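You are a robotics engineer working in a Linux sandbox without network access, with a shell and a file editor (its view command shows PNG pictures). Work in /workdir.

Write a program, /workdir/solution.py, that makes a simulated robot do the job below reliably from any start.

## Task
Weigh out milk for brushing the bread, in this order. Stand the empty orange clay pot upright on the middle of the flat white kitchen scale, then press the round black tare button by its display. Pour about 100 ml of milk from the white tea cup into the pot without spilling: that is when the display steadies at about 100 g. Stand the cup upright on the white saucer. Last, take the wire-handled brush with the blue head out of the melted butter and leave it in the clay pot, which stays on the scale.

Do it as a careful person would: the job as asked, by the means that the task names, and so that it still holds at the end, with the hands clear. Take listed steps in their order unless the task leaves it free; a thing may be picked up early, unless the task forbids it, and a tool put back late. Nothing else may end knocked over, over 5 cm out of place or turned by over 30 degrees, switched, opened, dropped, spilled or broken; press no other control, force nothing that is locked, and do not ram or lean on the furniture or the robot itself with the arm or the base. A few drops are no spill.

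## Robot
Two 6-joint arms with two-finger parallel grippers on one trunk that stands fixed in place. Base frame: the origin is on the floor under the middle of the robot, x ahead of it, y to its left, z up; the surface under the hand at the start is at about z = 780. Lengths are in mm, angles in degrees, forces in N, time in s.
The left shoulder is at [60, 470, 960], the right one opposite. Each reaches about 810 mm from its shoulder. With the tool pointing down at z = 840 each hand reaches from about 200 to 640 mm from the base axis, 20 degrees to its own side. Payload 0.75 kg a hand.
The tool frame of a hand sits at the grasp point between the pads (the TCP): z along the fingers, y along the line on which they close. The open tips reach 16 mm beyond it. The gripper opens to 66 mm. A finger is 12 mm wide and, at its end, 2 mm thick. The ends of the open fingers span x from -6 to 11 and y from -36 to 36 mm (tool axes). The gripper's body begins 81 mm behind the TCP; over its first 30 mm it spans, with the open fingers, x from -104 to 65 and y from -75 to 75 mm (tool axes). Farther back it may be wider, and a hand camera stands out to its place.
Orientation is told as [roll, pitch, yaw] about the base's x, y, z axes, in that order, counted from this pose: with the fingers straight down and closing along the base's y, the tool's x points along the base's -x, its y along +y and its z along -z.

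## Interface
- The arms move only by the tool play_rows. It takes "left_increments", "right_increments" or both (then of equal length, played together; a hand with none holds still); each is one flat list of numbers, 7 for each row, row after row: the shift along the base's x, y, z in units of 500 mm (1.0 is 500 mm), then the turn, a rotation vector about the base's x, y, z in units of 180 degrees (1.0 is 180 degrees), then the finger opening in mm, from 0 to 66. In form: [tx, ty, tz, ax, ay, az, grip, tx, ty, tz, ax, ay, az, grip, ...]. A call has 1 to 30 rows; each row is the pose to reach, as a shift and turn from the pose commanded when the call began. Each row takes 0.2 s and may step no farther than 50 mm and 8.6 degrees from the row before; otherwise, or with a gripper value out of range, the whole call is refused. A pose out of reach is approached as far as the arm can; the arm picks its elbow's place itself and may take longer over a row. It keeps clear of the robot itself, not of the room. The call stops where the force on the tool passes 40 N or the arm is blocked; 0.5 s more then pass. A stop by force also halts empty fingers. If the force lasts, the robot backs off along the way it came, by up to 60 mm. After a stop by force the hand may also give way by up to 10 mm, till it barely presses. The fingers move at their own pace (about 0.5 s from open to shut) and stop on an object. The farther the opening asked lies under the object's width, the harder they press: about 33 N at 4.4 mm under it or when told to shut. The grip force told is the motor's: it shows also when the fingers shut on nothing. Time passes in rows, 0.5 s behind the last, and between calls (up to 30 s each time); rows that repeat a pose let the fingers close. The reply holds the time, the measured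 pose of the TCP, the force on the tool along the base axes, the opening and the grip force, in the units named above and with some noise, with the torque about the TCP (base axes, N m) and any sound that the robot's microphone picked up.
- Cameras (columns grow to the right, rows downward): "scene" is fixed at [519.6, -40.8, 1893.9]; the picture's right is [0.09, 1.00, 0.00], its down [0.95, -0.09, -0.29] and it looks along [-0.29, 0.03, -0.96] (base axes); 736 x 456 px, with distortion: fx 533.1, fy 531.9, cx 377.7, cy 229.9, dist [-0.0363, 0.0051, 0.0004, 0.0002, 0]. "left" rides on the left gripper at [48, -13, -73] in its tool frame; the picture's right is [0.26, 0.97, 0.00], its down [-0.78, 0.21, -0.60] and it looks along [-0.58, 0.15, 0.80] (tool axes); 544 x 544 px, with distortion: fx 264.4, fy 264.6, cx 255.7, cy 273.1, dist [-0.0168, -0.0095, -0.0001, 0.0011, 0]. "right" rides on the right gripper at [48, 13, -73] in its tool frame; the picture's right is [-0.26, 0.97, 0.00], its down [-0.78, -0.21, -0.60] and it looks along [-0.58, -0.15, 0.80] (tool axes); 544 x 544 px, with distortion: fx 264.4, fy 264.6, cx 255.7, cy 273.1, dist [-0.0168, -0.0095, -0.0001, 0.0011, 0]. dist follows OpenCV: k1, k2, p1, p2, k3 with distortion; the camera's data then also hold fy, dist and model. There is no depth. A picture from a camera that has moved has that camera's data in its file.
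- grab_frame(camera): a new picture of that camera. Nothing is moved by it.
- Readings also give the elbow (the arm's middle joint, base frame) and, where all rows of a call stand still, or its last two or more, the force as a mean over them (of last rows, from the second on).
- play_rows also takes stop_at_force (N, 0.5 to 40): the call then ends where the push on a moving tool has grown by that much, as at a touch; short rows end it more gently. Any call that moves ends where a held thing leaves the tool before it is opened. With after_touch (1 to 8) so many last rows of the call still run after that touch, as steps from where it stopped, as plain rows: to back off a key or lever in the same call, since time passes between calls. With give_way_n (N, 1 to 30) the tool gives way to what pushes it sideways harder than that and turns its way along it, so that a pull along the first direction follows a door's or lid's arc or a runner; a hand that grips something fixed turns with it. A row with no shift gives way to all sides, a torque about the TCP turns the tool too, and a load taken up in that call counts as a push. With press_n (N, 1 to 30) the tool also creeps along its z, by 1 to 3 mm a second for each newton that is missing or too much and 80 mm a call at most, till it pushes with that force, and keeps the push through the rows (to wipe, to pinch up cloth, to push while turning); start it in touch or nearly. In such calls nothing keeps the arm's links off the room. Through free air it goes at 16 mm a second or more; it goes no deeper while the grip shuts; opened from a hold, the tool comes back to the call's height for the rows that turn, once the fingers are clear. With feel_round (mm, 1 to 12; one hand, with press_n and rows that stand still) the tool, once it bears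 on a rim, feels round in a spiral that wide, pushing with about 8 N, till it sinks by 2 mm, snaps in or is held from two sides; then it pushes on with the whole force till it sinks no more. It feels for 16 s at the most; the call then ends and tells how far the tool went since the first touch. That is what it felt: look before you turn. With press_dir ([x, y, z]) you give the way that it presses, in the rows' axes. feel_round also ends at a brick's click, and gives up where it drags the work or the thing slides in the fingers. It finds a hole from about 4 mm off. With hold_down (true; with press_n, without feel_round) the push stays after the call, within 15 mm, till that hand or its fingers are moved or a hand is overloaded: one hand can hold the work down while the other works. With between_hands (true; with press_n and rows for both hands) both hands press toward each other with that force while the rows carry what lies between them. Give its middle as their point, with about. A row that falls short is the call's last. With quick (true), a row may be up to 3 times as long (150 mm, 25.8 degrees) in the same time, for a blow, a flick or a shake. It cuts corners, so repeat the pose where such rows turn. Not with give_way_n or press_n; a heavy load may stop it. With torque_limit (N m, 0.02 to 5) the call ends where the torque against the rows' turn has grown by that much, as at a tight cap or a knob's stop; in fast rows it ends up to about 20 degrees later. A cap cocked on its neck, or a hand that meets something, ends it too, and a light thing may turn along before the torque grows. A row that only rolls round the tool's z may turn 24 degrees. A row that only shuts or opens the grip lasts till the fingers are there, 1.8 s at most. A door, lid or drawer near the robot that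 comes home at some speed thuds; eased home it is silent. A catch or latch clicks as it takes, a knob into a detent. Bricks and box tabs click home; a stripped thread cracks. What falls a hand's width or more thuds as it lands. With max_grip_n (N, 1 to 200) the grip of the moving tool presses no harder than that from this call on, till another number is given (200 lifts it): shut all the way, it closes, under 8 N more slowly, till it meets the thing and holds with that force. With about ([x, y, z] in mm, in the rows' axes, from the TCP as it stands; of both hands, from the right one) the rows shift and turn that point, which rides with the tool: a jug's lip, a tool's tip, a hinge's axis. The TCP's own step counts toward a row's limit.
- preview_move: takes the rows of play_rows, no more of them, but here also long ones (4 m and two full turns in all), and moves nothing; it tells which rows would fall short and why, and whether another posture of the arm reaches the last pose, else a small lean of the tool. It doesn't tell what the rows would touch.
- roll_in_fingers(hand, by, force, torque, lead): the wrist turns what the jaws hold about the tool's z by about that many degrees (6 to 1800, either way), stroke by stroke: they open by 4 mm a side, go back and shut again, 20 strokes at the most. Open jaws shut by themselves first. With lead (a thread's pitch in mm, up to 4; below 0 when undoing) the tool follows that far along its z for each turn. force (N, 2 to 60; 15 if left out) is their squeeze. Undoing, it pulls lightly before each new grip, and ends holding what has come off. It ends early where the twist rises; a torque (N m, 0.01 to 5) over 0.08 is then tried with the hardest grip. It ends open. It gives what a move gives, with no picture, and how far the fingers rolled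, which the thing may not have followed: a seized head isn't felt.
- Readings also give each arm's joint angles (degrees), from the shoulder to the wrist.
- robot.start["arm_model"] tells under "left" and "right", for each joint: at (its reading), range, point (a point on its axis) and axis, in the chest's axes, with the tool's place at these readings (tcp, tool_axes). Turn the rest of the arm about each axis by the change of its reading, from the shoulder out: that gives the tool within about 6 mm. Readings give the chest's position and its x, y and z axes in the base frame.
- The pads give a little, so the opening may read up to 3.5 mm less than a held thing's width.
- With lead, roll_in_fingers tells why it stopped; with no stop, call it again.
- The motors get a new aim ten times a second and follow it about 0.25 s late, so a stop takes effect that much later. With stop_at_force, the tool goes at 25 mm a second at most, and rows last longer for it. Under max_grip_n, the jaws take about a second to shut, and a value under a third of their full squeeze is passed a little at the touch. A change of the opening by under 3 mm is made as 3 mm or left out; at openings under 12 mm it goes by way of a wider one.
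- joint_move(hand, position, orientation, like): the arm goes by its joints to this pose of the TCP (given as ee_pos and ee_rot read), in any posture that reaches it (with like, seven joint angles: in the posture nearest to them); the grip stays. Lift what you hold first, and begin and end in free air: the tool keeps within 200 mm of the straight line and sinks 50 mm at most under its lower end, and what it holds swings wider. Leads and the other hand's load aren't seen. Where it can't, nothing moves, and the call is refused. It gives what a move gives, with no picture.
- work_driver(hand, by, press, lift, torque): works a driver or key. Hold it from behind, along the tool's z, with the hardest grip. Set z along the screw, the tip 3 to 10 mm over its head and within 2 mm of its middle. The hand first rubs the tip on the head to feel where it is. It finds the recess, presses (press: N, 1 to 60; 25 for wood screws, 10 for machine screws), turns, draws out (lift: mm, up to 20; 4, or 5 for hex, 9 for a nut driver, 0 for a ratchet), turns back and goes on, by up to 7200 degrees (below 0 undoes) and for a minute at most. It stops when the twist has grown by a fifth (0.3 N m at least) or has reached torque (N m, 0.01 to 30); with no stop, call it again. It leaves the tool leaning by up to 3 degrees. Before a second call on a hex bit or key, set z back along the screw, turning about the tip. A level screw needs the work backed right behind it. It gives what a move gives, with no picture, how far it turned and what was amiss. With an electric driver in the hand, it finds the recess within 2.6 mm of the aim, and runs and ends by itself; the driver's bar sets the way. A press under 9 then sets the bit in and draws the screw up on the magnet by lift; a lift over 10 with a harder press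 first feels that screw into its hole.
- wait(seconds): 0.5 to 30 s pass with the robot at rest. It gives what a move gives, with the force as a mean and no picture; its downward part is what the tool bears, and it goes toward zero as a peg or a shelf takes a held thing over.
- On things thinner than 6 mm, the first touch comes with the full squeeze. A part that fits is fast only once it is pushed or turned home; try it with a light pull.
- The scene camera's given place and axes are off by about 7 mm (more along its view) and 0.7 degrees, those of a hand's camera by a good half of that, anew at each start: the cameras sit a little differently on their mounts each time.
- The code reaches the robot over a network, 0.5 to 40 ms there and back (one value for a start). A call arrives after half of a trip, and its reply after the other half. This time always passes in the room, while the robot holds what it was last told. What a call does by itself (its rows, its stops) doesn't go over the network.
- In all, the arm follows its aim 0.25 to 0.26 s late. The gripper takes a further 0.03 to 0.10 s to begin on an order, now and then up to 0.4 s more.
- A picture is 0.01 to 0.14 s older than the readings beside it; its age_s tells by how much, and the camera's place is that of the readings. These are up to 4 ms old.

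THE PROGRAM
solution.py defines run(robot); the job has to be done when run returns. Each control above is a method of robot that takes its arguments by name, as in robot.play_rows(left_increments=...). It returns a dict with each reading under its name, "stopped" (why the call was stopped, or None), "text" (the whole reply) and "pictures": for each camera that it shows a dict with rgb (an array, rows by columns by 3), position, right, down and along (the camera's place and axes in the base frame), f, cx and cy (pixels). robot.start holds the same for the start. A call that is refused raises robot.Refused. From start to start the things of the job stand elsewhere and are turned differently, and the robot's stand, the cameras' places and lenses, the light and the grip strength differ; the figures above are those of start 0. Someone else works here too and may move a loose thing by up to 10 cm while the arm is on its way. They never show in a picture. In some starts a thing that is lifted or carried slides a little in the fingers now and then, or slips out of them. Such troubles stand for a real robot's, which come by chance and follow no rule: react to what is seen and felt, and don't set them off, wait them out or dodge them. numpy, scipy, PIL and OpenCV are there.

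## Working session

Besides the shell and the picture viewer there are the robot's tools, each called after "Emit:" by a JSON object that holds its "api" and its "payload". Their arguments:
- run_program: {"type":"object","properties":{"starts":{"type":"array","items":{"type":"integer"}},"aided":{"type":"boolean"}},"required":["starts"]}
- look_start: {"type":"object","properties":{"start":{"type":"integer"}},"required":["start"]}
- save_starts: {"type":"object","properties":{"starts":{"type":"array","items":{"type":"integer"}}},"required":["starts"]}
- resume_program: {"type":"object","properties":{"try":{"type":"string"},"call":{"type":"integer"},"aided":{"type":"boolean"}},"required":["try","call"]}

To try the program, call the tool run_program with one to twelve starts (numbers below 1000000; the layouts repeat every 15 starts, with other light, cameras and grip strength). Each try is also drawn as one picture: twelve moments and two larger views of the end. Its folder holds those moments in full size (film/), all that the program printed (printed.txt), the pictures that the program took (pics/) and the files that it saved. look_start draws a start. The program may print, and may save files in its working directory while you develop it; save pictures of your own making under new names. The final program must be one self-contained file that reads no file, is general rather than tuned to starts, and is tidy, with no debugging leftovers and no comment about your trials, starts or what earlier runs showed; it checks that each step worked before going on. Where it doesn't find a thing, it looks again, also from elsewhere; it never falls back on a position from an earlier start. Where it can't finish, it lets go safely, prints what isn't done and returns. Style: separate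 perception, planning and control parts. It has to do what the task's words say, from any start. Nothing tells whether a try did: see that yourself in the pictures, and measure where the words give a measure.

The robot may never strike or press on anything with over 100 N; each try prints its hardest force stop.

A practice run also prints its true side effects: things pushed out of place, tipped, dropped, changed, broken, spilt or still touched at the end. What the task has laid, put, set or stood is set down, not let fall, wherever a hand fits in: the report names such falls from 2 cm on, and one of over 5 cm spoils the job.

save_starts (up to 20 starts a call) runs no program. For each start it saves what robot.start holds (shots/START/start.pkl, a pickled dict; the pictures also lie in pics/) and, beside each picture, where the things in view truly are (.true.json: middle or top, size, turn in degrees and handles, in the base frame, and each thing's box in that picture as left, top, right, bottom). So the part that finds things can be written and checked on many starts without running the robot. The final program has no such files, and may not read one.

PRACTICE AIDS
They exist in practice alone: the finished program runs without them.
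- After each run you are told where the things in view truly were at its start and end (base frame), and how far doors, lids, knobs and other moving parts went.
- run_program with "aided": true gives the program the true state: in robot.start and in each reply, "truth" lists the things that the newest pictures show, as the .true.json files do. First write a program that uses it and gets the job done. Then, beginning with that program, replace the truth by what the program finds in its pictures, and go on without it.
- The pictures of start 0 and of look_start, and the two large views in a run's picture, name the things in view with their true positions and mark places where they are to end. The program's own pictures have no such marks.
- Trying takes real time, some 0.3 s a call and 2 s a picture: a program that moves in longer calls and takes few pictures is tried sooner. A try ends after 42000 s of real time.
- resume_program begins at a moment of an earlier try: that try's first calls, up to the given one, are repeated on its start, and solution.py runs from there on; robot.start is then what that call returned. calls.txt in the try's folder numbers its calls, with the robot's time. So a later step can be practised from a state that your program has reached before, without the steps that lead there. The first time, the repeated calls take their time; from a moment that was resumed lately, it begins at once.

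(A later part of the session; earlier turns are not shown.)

View /workdir/view/a.png

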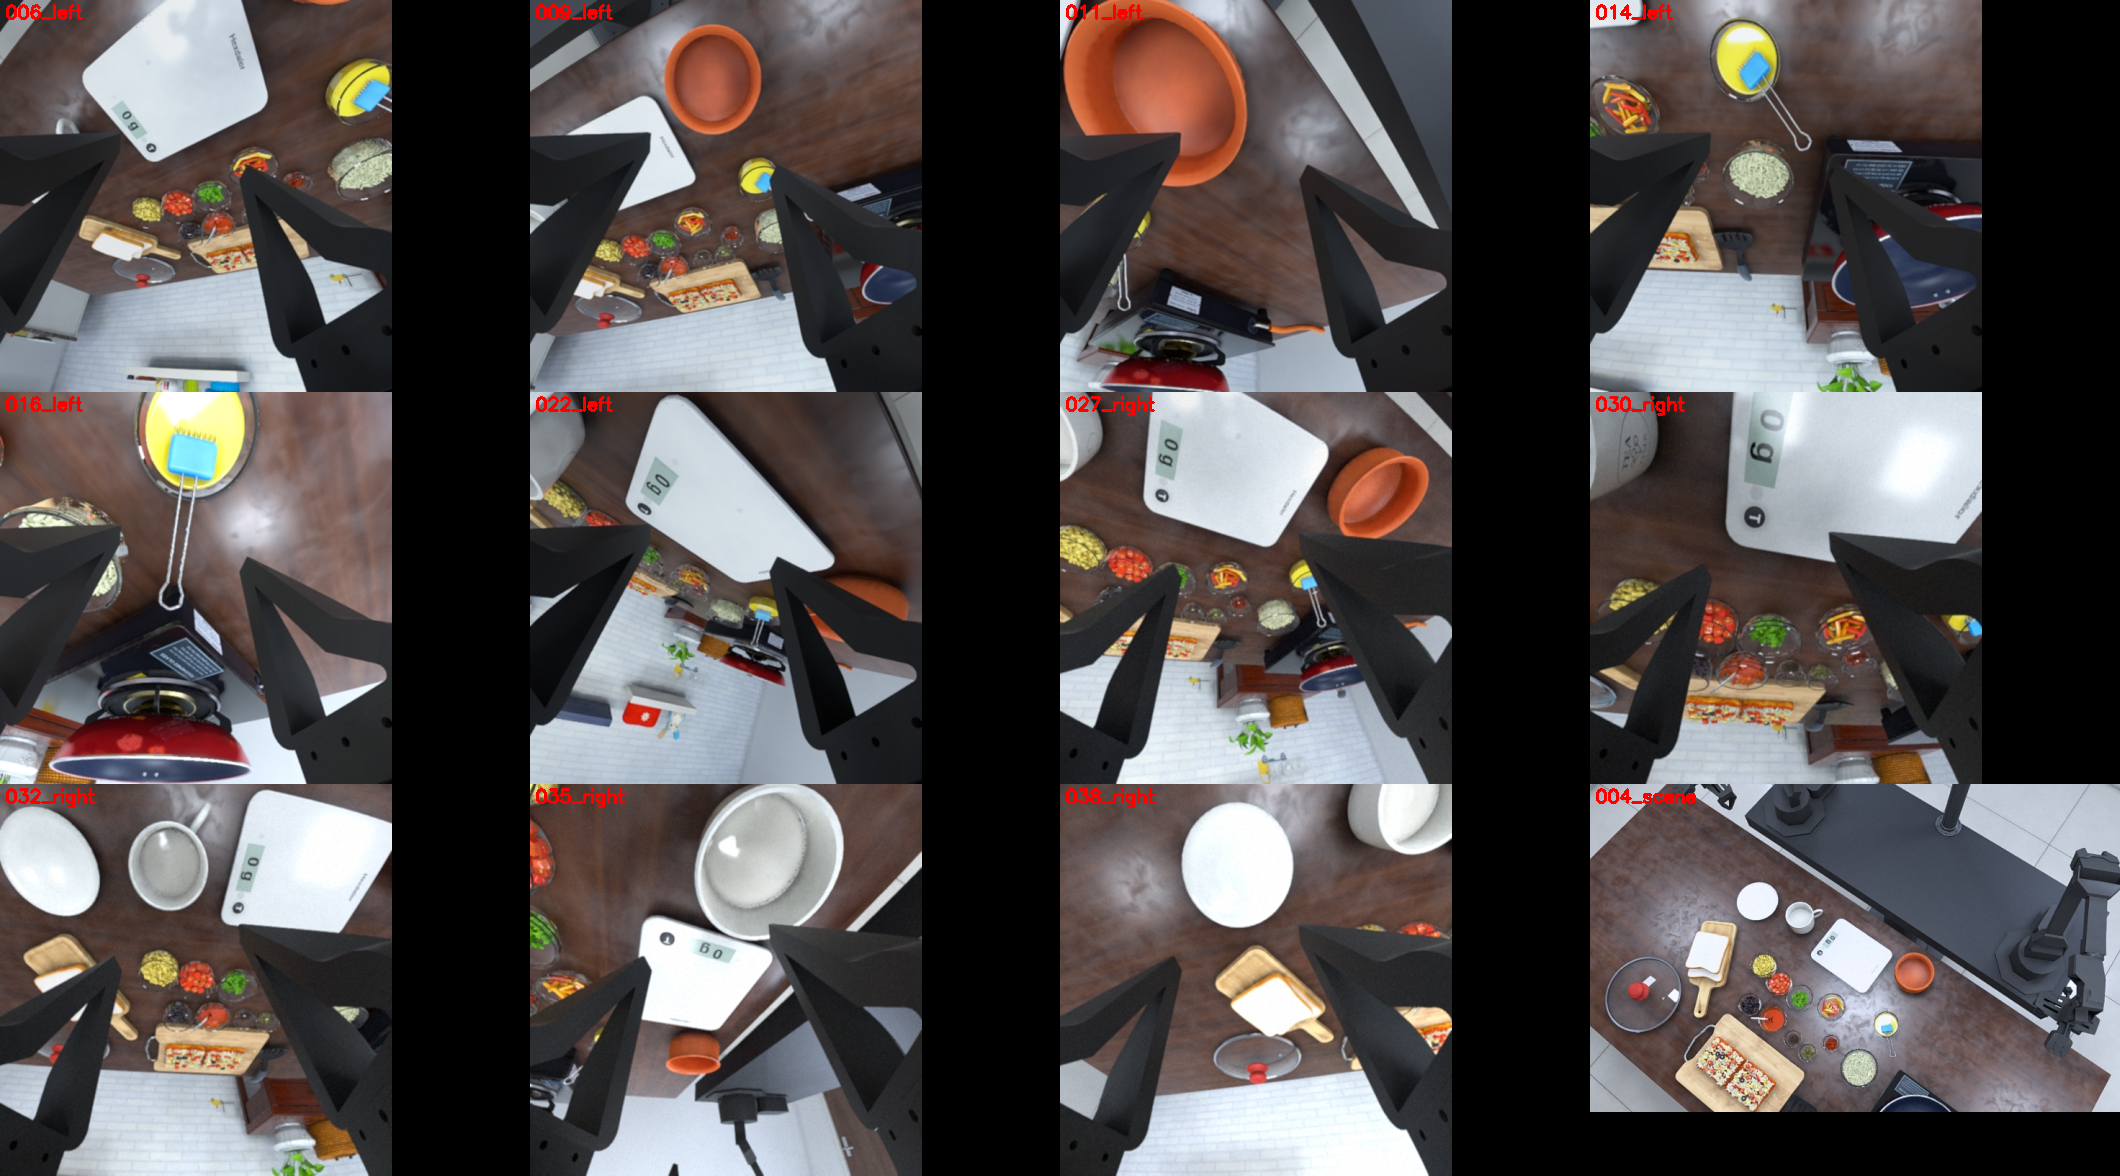

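Emit:
{"api": "run_program", "payload": {"starts": [4,6,7,8,9,10,11,12,13,14], "aided": true}}

```text
start 4: the program ran to its end; ended at 55 s after 30 calls; force stops 0; side effects: none; picture: runs/011_start4/film.png
truly, at the start (base frame, mm): clay pot middle [344.0, 230.0, 812.0], turned 173.0 degrees; kitchen scale pan top [360.0, 18.0, 798.0], turned 0.0 degrees; kitchen scale tare button middle [415.0, -86.0, 799.0], slid to -0.0 (shut 0.0, open 2.0); tea cup middle [266.0, -193.0, 823.0], turned -3.0 degrees; saucer top [265.0, -472.0, 784.0], turned 21.0 degrees; basting brush middle [509.0, 250.0, 831.0], turned 44.0 degrees; kitchen scale middle [360.0, 0.0, 789.0], turned 0.0 degrees; melted butter bowl middle [480.0, 220.0, 802.0], turned -90.0 degrees; bell pepper strip middle [504.0, 58.0, 811.0], turned 83.0 degrees; bell pepper strip middle [512.0, 75.0, 808.0], turned 56.0 degrees; bell pepper strip middle [518.0, 57.0, 805.0], turned 66.0 degrees; bell pepper strip middle [532.0, 62.0, 809.0], turned -106.0 degrees; bell pepper strip middle [513.0, 36.0, 805.0], turned -47.0 degrees; bell pepper strip middle [539.0, 75.0, 804.0], turned -176.0 degrees; bell pepper strip middle [548.0, 54.0, 809.0], turned -63.0 degrees; bell pepper bowl middle [535.0, 54.0, 799.0], turned -90.0 degrees
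truly, at the end (base frame, mm): clay pot middle [344.0, 230.0, 812.0], turned 173.0 degrees; kitchen scale pan top [360.0, 18.0, 798.0], turned 0.0 degrees; kitchen scale tare button middle [415.0, -86.0, 799.0], slid to -0.0 (shut 0.0, open 2.0); tea cup middle [266.0, -193.0, 823.0], turned -3.0 degrees; saucer top [265.0, -472.0, 784.0], turned 21.0 degrees; basting brush middle [509.0, 250.0, 831.0], turned 44.0 degrees; saucer middle [265.0, -472.0, 788.0], turned 21.0 degrees; bread slice middle [626.0, -376.0, 813.0]; bread slice middle [644.0, -358.0, 800.0]; serving board middle [664.0, -344.0, 788.0], turned -61.0 degrees; sweetcorn bowl middle [555.0, -206.0, 799.0], turned -90.0 degrees
truly, parts that move: kitchen scale tare button slides from 0 (shut) to 2 (open) mm: -0 at the start, -0 to -0 on the way, -0 at the end
pot margin 31.70677896302154
brush lean 0 24.167992932733632
cup margin 200 33.48750653763766

start 6: the program ran to its end; ended at 56 s after 30 calls; force stops 0; side effects: none; picture: runs/011_start6/film.png
truly, at the start (base frame, mm): clay pot middle [307.0, 181.0, 812.0], turned 65.0 degrees; kitchen scale pan top [360.0, -32.0, 798.0], turned 0.0 degrees; kitchen scale tare button middle [415.0, -136.0, 799.0], slid to -0.0 (shut 0.0, open 2.0); tea cup middle [250.0, -236.0, 823.0], turned -13.0 degrees; saucer top [405.0, -383.0, 784.0], turned 1.0 degrees; basting brush middle [509.0, 200.0, 831.0], turned 44.0 degrees; kitchen scale middle [360.0, -50.0, 789.0], turned 0.0 degrees; bell pepper strip middle [504.0, 8.0, 811.0], turned 83.0 degrees; bell pepper strip middle [513.0, -14.0, 805.0], turned -47.0 degrees; melted butter bowl middle [480.0, 170.0, 802.0], turned -90.0 degrees; parsley sprig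 middle [548.0, -90.0, 794.0], turned -103.0 degrees; parsley sprig middle [555.0, -107.0, 796.0], turned -53.0 degrees; bell pepper strip middle [521.0, -4.0, 800.0], turned 109.0 degrees; bell pepper strip middle [511.0, 13.0, 803.0], turned -111.0 degrees; bell pepper strip middle [518.0, 7.0, 805.0], turned 66.0 degrees; parsley sprig middle [567.0, -99.0, 802.0], turned -27.0 degrees
truly, at the end (base frame, mm): clay pot middle [307.0, 181.0, 812.0], turned 65.0 degrees; kitchen scale pan top [360.0, -32.0, 798.0], turned 0.0 degrees; kitchen scale tare button middle [415.0, -136.0, 799.0], slid to -0.0 (shut 0.0, open 2.0); tea cup middle [250.0, -236.0, 823.0], turned -13.0 degrees; saucer top [405.0, -383.0, 784.0], turned 1.0 degrees; basting brush middle [509.0, 200.0, 831.0], turned 44.0 degrees; saucer middle [405.0, -383.0, 788.0], turned 1.0 degrees; sweetcorn bowl middle [555.0, -256.0, 799.0], turned -90.0 degrees; bread slice middle [626.0, -426.0, 813.0]; bread slice middle [644.0, -408.0, 800.0]; serving board middle [664.0, -394.0, 788.0], turned -61.0 degrees; diced tomato bowl middle [571.0, -178.0, 799.0], turned -90.0 degrees; parsley sprig middle [555.0, -107.0, 796.0], turned -53.0 degrees; parsley sprig middle [577.0, -115.0, 798.0], turned 14.0 degrees; olive bowl middle [678.0, -205.0, 803.0], turned -90.0 degrees; parsley sprig middle [567.0, -99.0, 802.0], turned -27.0 degrees
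truly, parts that move: kitchen scale tare button slides from 0 (shut) to 2 (open) mm: -0 at the start, -0 to -0 on the way, -0 at the end
pot margin 32.195939475382666
brush lean 0 17.086560786383586
cup margin 200 31.27130079211517

start 7: the program ran to its end; ended at 55 s after 30 calls; force stops 0; side effects: none; picture: runs/011_start7/film.png
truly, at the start (base frame, mm): clay pot middle [276.0, 179.0, 812.0], turned -151.0 degrees; kitchen scale pan top [360.0, -32.0, 798.0], turned 0.0 degrees; kitchen scale tare button middle [415.0, -136.0, 799.0], slid to -0.0 (shut 0.0, open 2.0); tea cup middle [307.0, -257.0, 823.0], turned 13.0 degrees; saucer top [380.0, -444.0, 784.0], turned -136.0 degrees; basting brush middle [509.0, 200.0, 831.0], turned 44.0 degrees; kitchen scale middle [360.0, -50.0, 789.0], turned 0.0 degrees; melted butter bowl middle [480.0, 170.0, 802.0], turned -90.0 degrees; bell pepper strip middle [504.0, 8.0, 811.0], turned 83.0 degrees; bell pepper strip middle [513.0, -14.0, 805.0], turned -47.0 degrees; bell pepper strip middle [512.0, 25.0, 808.0], turned 56.0 degrees; bell pepper strip middle [518.0, 7.0, 805.0], turned 66.0 degrees; bell pepper strip middle [521.0, -4.0, 800.0], turned 109.0 degrees; bell pepper strip middle [532.0, 12.0, 809.0], turned -106.0 degrees; parsley sprig middle [548.0, -90.0, 794.0], turned -103.0 degrees; bell pepper strip middle [536.0, -8.0, 801.0], turned 20.0 degrees
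truly, at the end (base frame, mm): clay pot middle [276.0, 179.0, 812.0], turned -151.0 degrees; kitchen scale pan top [360.0, -32.0, 798.0], turned 0.0 degrees; kitchen scale tare button middle [415.0, -136.0, 799.0], slid to -0.0 (shut 0.0, open 2.0); tea cup middle [307.0, -257.0, 823.0], turned 13.0 degrees; saucer top [380.0, -444.0, 784.0], turned -136.0 degrees; basting brush middle [509.0, 200.0, 831.0], turned 44.0 degrees; saucer middle [380.0, -444.0, 788.0], turned -136.0 degrees; bread slice middle [626.0, -426.0, 813.0]; sweetcorn bowl middle [555.0, -256.0, 799.0], turned -90.0 degrees; bread slice middle [644.0, -408.0, 800.0]; serving board middle [664.0, -394.0, 788.0], turned -61.0 degrees; diced tomato bowl middle [571.0, -178.0, 799.0], turned -90.0 degrees; parsley sprig middle [555.0, -107.0, 796.0], turned -53.0 degrees; olive bowl middle [678.0, -205.0, 803.0], turned -90.0 degrees; kitchen scale middle [360.0, -50.0, 789.0], turned 0.0 degrees; parsley bowl middle [571.0, -93.0, 799.0], turned -90.0 degrees
truly, parts that move: kitchen scale tare button slides from 0 (shut) to 2 (open) mm: -0 at the start, -0 to -0 on the way, -0 at the end
pot margin 30.782047112569387
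brush lean 0 17.086651338107345
cup margin 200 26.222511449412664

start 8: the program ran to its end; ended at 60 s after 30 calls; force stops 0; side effects: none; picture: runs/011_start8/film.png
truly, at the start (base frame, mm): clay pot middle [346.0, 249.0, 812.0], turned -59.0 degrees; kitchen scale pan top [410.0, 18.0, 798.0], turned 0.0 degrees; kitchen scale tare button middle [465.0, -86.0, 799.0], slid to -0.0 (shut 0.0, open 2.0); tea cup middle [384.0, -179.0, 823.0], turned 170.0 degrees; saucer top [408.0, -448.0, 784.0], turned -58.0 degrees; basting brush middle [559.0, 250.0, 831.0], turned 44.0 degrees; melted butter bowl middle [530.0, 220.0, 802.0], turned -90.0 degrees; kitchen scale middle [410.0, 0.0, 789.0], turned 0.0 degrees; bell pepper bowl middle [585.0, 54.0, 799.0], turned -90.0 degrees; bell pepper strip middle [597.0, 30.0, 802.0], turned 28.0 degrees; grated cheese bowl middle [682.0, 230.0, 807.0], turned -90.0 degrees; chilli flake bowl middle [673.0, 118.0, 795.0], turned -90.0 degrees; parsley sprig middle [616.0, -24.0, 797.0], turned -170.0 degrees; parsley sprig middle [605.0, -57.0, 796.0], turned -53.0 degrees; parsley sprig middle [638.0, -28.0, 799.0], turned 144.0 degrees; parsley bowl middle [621.0, -43.0, 799.0], turned -90.0 degrees
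truly, at the end (base frame, mm): clay pot middle [346.0, 249.0, 812.0], turned -59.0 degrees; kitchen scale pan top [410.0, 18.0, 798.0], turned 0.0 degrees; kitchen scale tare button middle [465.0, -86.0, 799.0], slid to -0.0 (shut 0.0, open 2.0); tea cup middle [384.0, -179.0, 823.0], turned 170.0 degrees; saucer top [408.0, -448.0, 784.0], turned -58.0 degrees; basting brush middle [559.0, 250.0, 831.0], turned 44.0 degrees; saucer middle [408.0, -448.0, 788.0], turned -58.0 degrees; bread slice middle [676.0, -376.0, 813.0]; bread slice middle [694.0, -358.0, 800.0]; serving board middle [714.0, -344.0, 788.0], turned -61.0 degrees; sweetcorn bowl middle [605.0, -206.0, 799.0], turned -90.0 degrees; diced tomato bowl middle [621.0, -128.0, 799.0], turned -90.0 degrees
truly, parts that move: kitchen scale tare button slides from 0 (shut) to 2 (open) mm: -0 at the start, -0 to -0 on the way, -0 at the end
pot margin 30.88121907256987
brush lean 0 4.727670644303544
cup margin 200 26.306630290450855

start 9: the program ran to its end; ended at 55 s after 30 calls; force stops 0; side effects: none; picture: runs/011_start9/film.png
truly, at the start (base frame, mm): clay pot middle [343.0, 259.0, 812.0], turned -110.0 degrees; kitchen scale pan top [410.0, -32.0, 798.0], turned 0.0 degrees; kitchen scale tare button middle [465.0, -136.0, 799.0], slid to -0.0 (shut 0.0, open 2.0); tea cup middle [371.0, -226.0, 823.0], turned -12.0 degrees; saucer top [348.0, -450.0, 784.0], turned -138.0 degrees; basting brush middle [559.0, 200.0, 831.0], turned 44.0 degrees; kitchen scale middle [410.0, -50.0, 789.0], turned 0.0 degrees; melted butter bowl middle [530.0, 170.0, 802.0], turned -90.0 degrees; bell pepper strip middle [554.0, 8.0, 811.0], turned 83.0 degrees; bell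 pepper strip middle [563.0, -14.0, 805.0], turned -47.0 degrees; bell pepper strip middle [561.0, 13.0, 803.0], turned -111.0 degrees; bell pepper strip middle [568.0, 7.0, 805.0], turned 66.0 degrees; bell pepper strip middle [562.0, 25.0, 808.0], turned 56.0 degrees; bell pepper strip middle [571.0, -4.0, 800.0], turned 109.0 degrees; bell pepper strip middle [582.0, 12.0, 809.0], turned -106.0 degrees; parsley sprig middle [605.0, -107.0, 796.0], turned -53.0 degrees
truly, at the end (base frame, mm): clay pot middle [343.0, 259.0, 812.0], turned -110.0 degrees; kitchen scale pan top [410.0, -32.0, 798.0], turned 0.0 degrees; kitchen scale tare button middle [465.0, -136.0, 799.0], slid to -0.0 (shut 0.0, open 2.0); tea cup middle [371.0, -226.0, 823.0], turned -12.0 degrees; saucer top [348.0, -450.0, 784.0], turned -138.0 degrees; basting brush middle [559.0, 200.0, 831.0], turned 44.0 degrees; saucer middle [348.0, -450.0, 788.0], turned -138.0 degrees; bread slice middle [676.0, -426.0, 813.0]; sweetcorn bowl middle [605.0, -256.0, 799.0], turned -90.0 degrees; bread slice middle [694.0, -408.0, 800.0]; serving board middle [714.0, -394.0, 788.0], turned -61.0 degrees; diced tomato bowl middle [621.0, -178.0, 799.0], turned -90.0 degrees
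truly, parts that move: kitchen scale tare button slides from 0 (shut) to 2 (open) mm: -0 at the start, -0 to -0 on the way, -0 at the end
pot margin 30.299245333064825
brush lean 15 3.5019577784053695
cup margin 200 34.78372122030691

start 10: the program ran to its end; ended at 58 s after 30 calls; force stops 0; side effects: none; picture: runs/011_start10/film.png
truly, at the start (base frame, mm): clay pot middle [262.0, 251.0, 812.0], turned 54.0 degrees; kitchen scale pan top [360.0, 18.0, 798.0], turned 0.0 degrees; kitchen scale tare button middle [415.0, -86.0, 799.0], slid to -0.0 (shut 0.0, open 2.0); tea cup middle [372.0, -198.0, 823.0], turned -76.0 degrees; saucer top [309.0, -394.0, 784.0], turned -84.0 degrees; basting brush middle [509.0, 250.0, 831.0], turned 44.0 degrees; kitchen scale middle [360.0, 0.0, 789.0], turned 0.0 degrees; bell pepper strip middle [513.0, 36.0, 805.0], turned -47.0 degrees; bell pepper strip middle [504.0, 58.0, 811.0], turned 83.0 degrees; parsley sprig middle [548.0, -40.0, 794.0], turned -103.0 degrees; parsley sprig middle [555.0, -57.0, 796.0], turned -53.0 degrees; bell pepper strip middle [521.0, 46.0, 800.0], turned 109.0 degrees; bell pepper strip middle [518.0, 57.0, 805.0], turned 66.0 degrees; bell pepper strip middle [511.0, 63.0, 803.0], turned -111.0 degrees; parsley sprig middle [567.0, -49.0, 802.0], turned -27.0 degrees; parsley sprig middle [555.0, -37.0, 793.0], turned -105.0 degrees
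truly, at the end (base frame, mm): clay pot middle [262.0, 251.0, 812.0], turned 54.0 degrees; kitchen scale pan top [360.0, 18.0, 798.0], turned 0.0 degrees; kitchen scale tare button middle [415.0, -86.0, 799.0], slid to -0.0 (shut 0.0, open 2.0); tea cup middle [372.0, -198.0, 823.0], turned -76.0 degrees; saucer top [309.0, -394.0, 784.0], turned -84.0 degrees; basting brush middle [509.0, 250.0, 831.0], turned 44.0 degrees; saucer middle [309.0, -394.0, 788.0], turned -84.0 degrees; bread slice middle [626.0, -376.0, 813.0]; sweetcorn bowl middle [555.0, -206.0, 799.0], turned -90.0 degrees; bread slice middle [644.0, -358.0, 800.0]; serving board middle [664.0, -344.0, 788.0], turned -61.0 degrees; diced tomato bowl middle [571.0, -128.0, 799.0], turned -90.0 degrees; kitchen scale middle [360.0, 0.0, 789.0], turned 0.0 degrees
truly, parts that move: kitchen scale tare button slides from 0 (shut) to 2 (open) mm: -0 at the start, -0 to -0 on the way, -0 at the end
pot margin 26.9992564935049
brush lean 0 24.12100688187494
cup margin 190 26.585100386946976

start 11: the program ran to its end; ended at 55 s after 30 calls; force stops 0; side effects: none; picture: runs/011_start11/film.png
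truly, at the start (base frame, mm): clay pot middle [340.0, 267.0, 812.0], turned 155.0 degrees; kitchen scale pan top [360.0, -32.0, 798.0], turned 0.0 degrees; kitchen scale tare button middle [415.0, -136.0, 799.0], slid to -0.0 (shut 0.0, open 2.0); tea cup middle [396.0, -247.0, 823.0], turned -13.0 degrees; saucer top [360.0, -489.0, 784.0], turned -80.0 degrees; basting brush middle [509.0, 200.0, 831.0], turned 44.0 degrees; kitchen scale middle [360.0, -50.0, 789.0], turned 0.0 degrees; bell pepper strip middle [504.0, 8.0, 811.0], turned 83.0 degrees; bell pepper strip middle [513.0, -14.0, 805.0], turned -47.0 degrees; bell pepper strip middle [512.0, 25.0, 808.0], turned 56.0 degrees; bell pepper strip middle [518.0, 7.0, 805.0], turned 66.0 degrees; bell pepper strip middle [521.0, -4.0, 800.0], turned 109.0 degrees; bell pepper strip middle [532.0, 12.0, 809.0], turned -106.0 degrees; bell pepper strip middle [537.0, 1.0, 804.0], turned -173.0 degrees; bell pepper strip middle [536.0, -8.0, 801.0], turned 20.0 degrees; bell pepper bowl middle [535.0, 4.0, 799.0], turned -90.0 degrees
truly, at the end (base frame, mm): clay pot middle [340.0, 267.0, 812.0], turned 155.0 degrees; kitchen scale pan top [360.0, -32.0, 798.0], turned 0.0 degrees; kitchen scale tare button middle [415.0, -136.0, 799.0], slid to -0.0 (shut 0.0, open 2.0); tea cup middle [396.0, -247.0, 823.0], turned -13.0 degrees; saucer top [360.0, -489.0, 784.0], turned -80.0 degrees; basting brush middle [509.0, 200.0, 831.0], turned 44.0 degrees; saucer middle [360.0, -489.0, 788.0], turned -80.0 degrees; bread slice middle [626.0, -426.0, 813.0]; bread slice middle [644.0, -408.0, 800.0]; serving board middle [664.0, -394.0, 788.0], turned -61.0 degrees; sweetcorn bowl middle [555.0, -256.0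, 799.0], turned -90.0 degrees; diced tomato bowl middle [571.0, -178.0, 799.0], turned -90.0 degrees
truly, parts that move: kitchen scale tare button slides from 0 (shut) to 2 (open) mm: -0 at the start, -0 to -0 on the way, -0 at the end
pot margin 29.978940226814082
brush lean 0 17.106716484025753
cup margin 200 34.50787113377244

start 12: the program ran to its end; ended at 64 s after 31 calls; force stops 0; side effects: none; picture: runs/011_start12/film.png
truly, at the start (base frame, mm): clay pot middle [276.0, 223.0, 812.0], turned 47.0 degrees; kitchen scale pan top [360.0, -32.0, 798.0], turned 0.0 degrees; kitchen scale tare button middle [415.0, -136.0, 799.0], slid to -0.0 (shut 0.0, open 2.0); tea cup middle [274.0, -255.0, 823.0], turned -119.0 degrees; saucer top [353.0, -517.0, 784.0], turned -46.0 degrees; basting brush middle [509.0, 200.0, 831.0], turned 44.0 degrees; kitchen scale middle [360.0, -50.0, 789.0], turned 0.0 degrees; parsley sprig middle [548.0, -90.0, 794.0], turned -103.0 degrees; bell pepper strip middle [518.0, 7.0, 805.0], turned 66.0 degrees; parsley sprig middle [555.0, -107.0, 796.0], turned -53.0 degrees; bell pepper strip middle [512.0, 25.0, 808.0], turned 56.0 degrees; parsley sprig middle [567.0, -99.0, 802.0], turned -27.0 degrees; parsley sprig middle [555.0, -87.0, 793.0], turned -105.0 degrees; bell pepper strip middle [532.0, 12.0, 809.0], turned -106.0 degrees; bell pepper strip middle [547.0, -20.0, 802.0], turned 28.0 degrees; parsley sprig middle [566.0, -74.0, 797.0], turned -170.0 degrees
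truly, at the end (base frame, mm): clay pot middle [276.0, 223.0, 812.0], turned 47.0 degrees; kitchen scale pan top [360.0, -32.0, 798.0], turned 0.0 degrees; kitchen scale tare button middle [415.0, -136.0, 799.0], slid to -0.0 (shut 0.0, open 2.0); tea cup middle [274.0, -255.0, 823.0], turned -119.0 degrees; saucer top [353.0, -517.0, 784.0], turned -46.0 degrees; basting brush middle [509.0, 200.0, 831.0], turned 44.0 degrees; saucer middle [353.0, -517.0, 788.0], turned -46.0 degrees; bread slice middle [626.0, -426.0, 813.0]; bread slice middle [644.0, -408.0, 800.0]; serving board middle [664.0, -394.0, 788.0], turned -61.0 degrees; sweetcorn bowl middle [555.0, -256.0, 799.0], turned -90.0 degrees
truly, parts that move: kitchen scale tare button slides from 0 (shut) to 2 (open) mm: -0 at the start, -0 to -0 on the way, -0 at the end
pot margin 28.54681620077087
brush lean 0 17.057359688284578
cup margin 240 27.903813678166244

start 13: the program ran to its end; ended at 57 s after 30 calls; force stops 0; side effects: none; picture: runs/011_start13/film.png
truly, at the start (base frame, mm): clay pot middle [302.0, 316.0, 812.0], turned -29.0 degrees; kitchen scale pan top [360.0, 68.0, 798.0], turned 0.0 degrees; kitchen scale tare button middle [415.0, -36.0, 799.0], slid to -0.0 (shut 0.0, open 2.0); tea cup middle [338.0, -147.0, 823.0], turned -89.0 degrees; saucer top [294.0, -381.0, 784.0], turned 44.0 degrees; basting brush middle [510.0, 300.0, 831.0], turned 44.0 degrees; kitchen scale middle [360.0, 50.0, 789.0], turned 0.0 degrees; bell pepper strip middle [504.0, 108.0, 811.0], turned 83.0 degrees; bell pepper strip middle [513.0, 86.0, 805.0], turned -47.0 degrees; bell pepper strip middle [511.0, 113.0, 803.0], turned -111.0 degrees; bell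 pepper strip middle [518.0, 107.0, 805.0], turned 66.0 degrees; bell pepper strip middle [521.0, 96.0, 800.0], turned 109.0 degrees; bell pepper strip middle [512.0, 125.0, 808.0], turned 56.0 degrees; parsley sprig middle [548.0, 10.0, 794.0], turned -103.0 degrees; parsley sprig middle [555.0, -7.0, 796.0], turned -53.0 degrees; bell pepper strip middle [532.0, 112.0, 809.0], turned -106.0 degrees
truly, at the end (base frame, mm): clay pot middle [302.0, 316.0, 812.0], turned -29.0 degrees; kitchen scale pan top [360.0, 68.0, 798.0], turned 0.0 degrees; kitchen scale tare button middle [415.0, -36.0, 799.0], slid to -0.0 (shut 0.0, open 2.0); tea cup middle [338.0, -147.0, 823.0], turned -89.0 degrees; saucer top [294.0, -381.0, 784.0], turned 44.0 degrees; basting brush middle [510.0, 300.0, 831.0], turned 44.0 degrees; saucer middle [294.0, -381.0, 788.0], turned 44.0 degrees; bread slice middle [626.0, -326.0, 813.0]; sweetcorn bowl middle [555.0, -156.0, 799.0], turned -90.0 degrees; bread slice middle [644.0, -308.0, 800.0]; serving board middle [664.0, -294.0, 788.0], turned -61.0 degrees; melted butter bowl middle [480.0, 270.0, 802.0], turned -90.0 degrees
truly, parts that move: kitchen scale tare button slides from 0 (shut) to 2 (open) mm: -0 at the start, -0 to -0 on the way, -0 at the end
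pot margin 26.559511492631202
brush lean 0 27.282801103693963
cup margin 170 26.566536214518322

start 14: the program ran to its end; ended at 55 s after 30 calls; force stops 0; side effects: none; picture: runs/011_start14/film.png
truly, at the start (base frame, mm): clay pot middle [274.0, 259.0, 812.0], turned 119.0 degrees; kitchen scale pan top [360.0, 68.0, 798.0], turned 0.0 degrees; kitchen scale tare button middle [415.0, -36.0, 799.0], slid to -0.0 (shut 0.0, open 2.0); tea cup middle [355.0, -136.0, 823.0], turned 91.0 degrees; saucer top [341.0, -367.0, 784.0], turned 22.0 degrees; basting brush middle [510.0, 300.0, 831.0], turned 44.0 degrees; kitchen scale middle [360.0, 50.0, 789.0], turned 0.0 degrees; melted butter bowl middle [480.0, 270.0, 802.0], turned -90.0 degrees; bell pepper strip middle [504.0, 108.0, 811.0], turned 83.0 degrees; bell pepper strip middle [512.0, 125.0, 808.0], turned 56.0 degrees; bell pepper strip middle [518.0, 107.0, 805.0], turned 66.0 degrees; bell pepper strip middle [532.0, 112.0, 809.0], turned -106.0 degrees; bell pepper strip middle [539.0, 125.0, 804.0], turned -176.0 degrees; bell pepper strip middle [513.0, 86.0, 805.0], turned -47.0 degrees; bell pepper strip middle [521.0, 96.0, 800.0], turned 109.0 degrees; bell pepper strip middle [537.0, 101.0, 804.0], turned -173.0 degrees
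truly, at the end (base frame, mm): clay pot middle [361.0, 271.0, 812.0], turned 116.0 degrees; kitchen scale pan top [360.0, 68.0, 798.0], turned 0.0 degrees; kitchen scale tare button middle [415.0, -36.0, 799.0], slid to -0.0 (shut 0.0, open 2.0); tea cup middle [355.0, -136.0, 823.0], turned 91.0 degrees; saucer top [341.0, -367.0, 784.0], turned 22.0 degrees; basting brush middle [510.0, 300.0, 831.0], turned 44.0 degrees; saucer middle [341.0, -367.0, 788.0], turned 22.0 degrees; bread slice middle [626.0, -326.0, 813.0]; sweetcorn bowl middle [555.0, -156.0, 799.0], turned -90.0 degrees; bread slice middle [644.0, -308.0, 800.0]; serving board middle [664.0, -294.0, 788.0], turned -61.0 degrees; diced tomato bowl middle [571.0, -78.0, 799.0], turned -90.0 degrees; melted butter bowl middle [480.0, 270.0, 802.0], turned -90.0 degrees
truly, parts that move: kitchen scale tare button slides from 0 (shut) to 2 (open) mm: -0 at the start, -0 to -0 on the way, -0 at the end
pot margin 27.11518698743867
MOVED pothover clay pot [274. 259. 812.] [361. 271. 812.] 116.0 0
brush lean 0 27.286209534700838
cup margin 200 35.90637295024796
```

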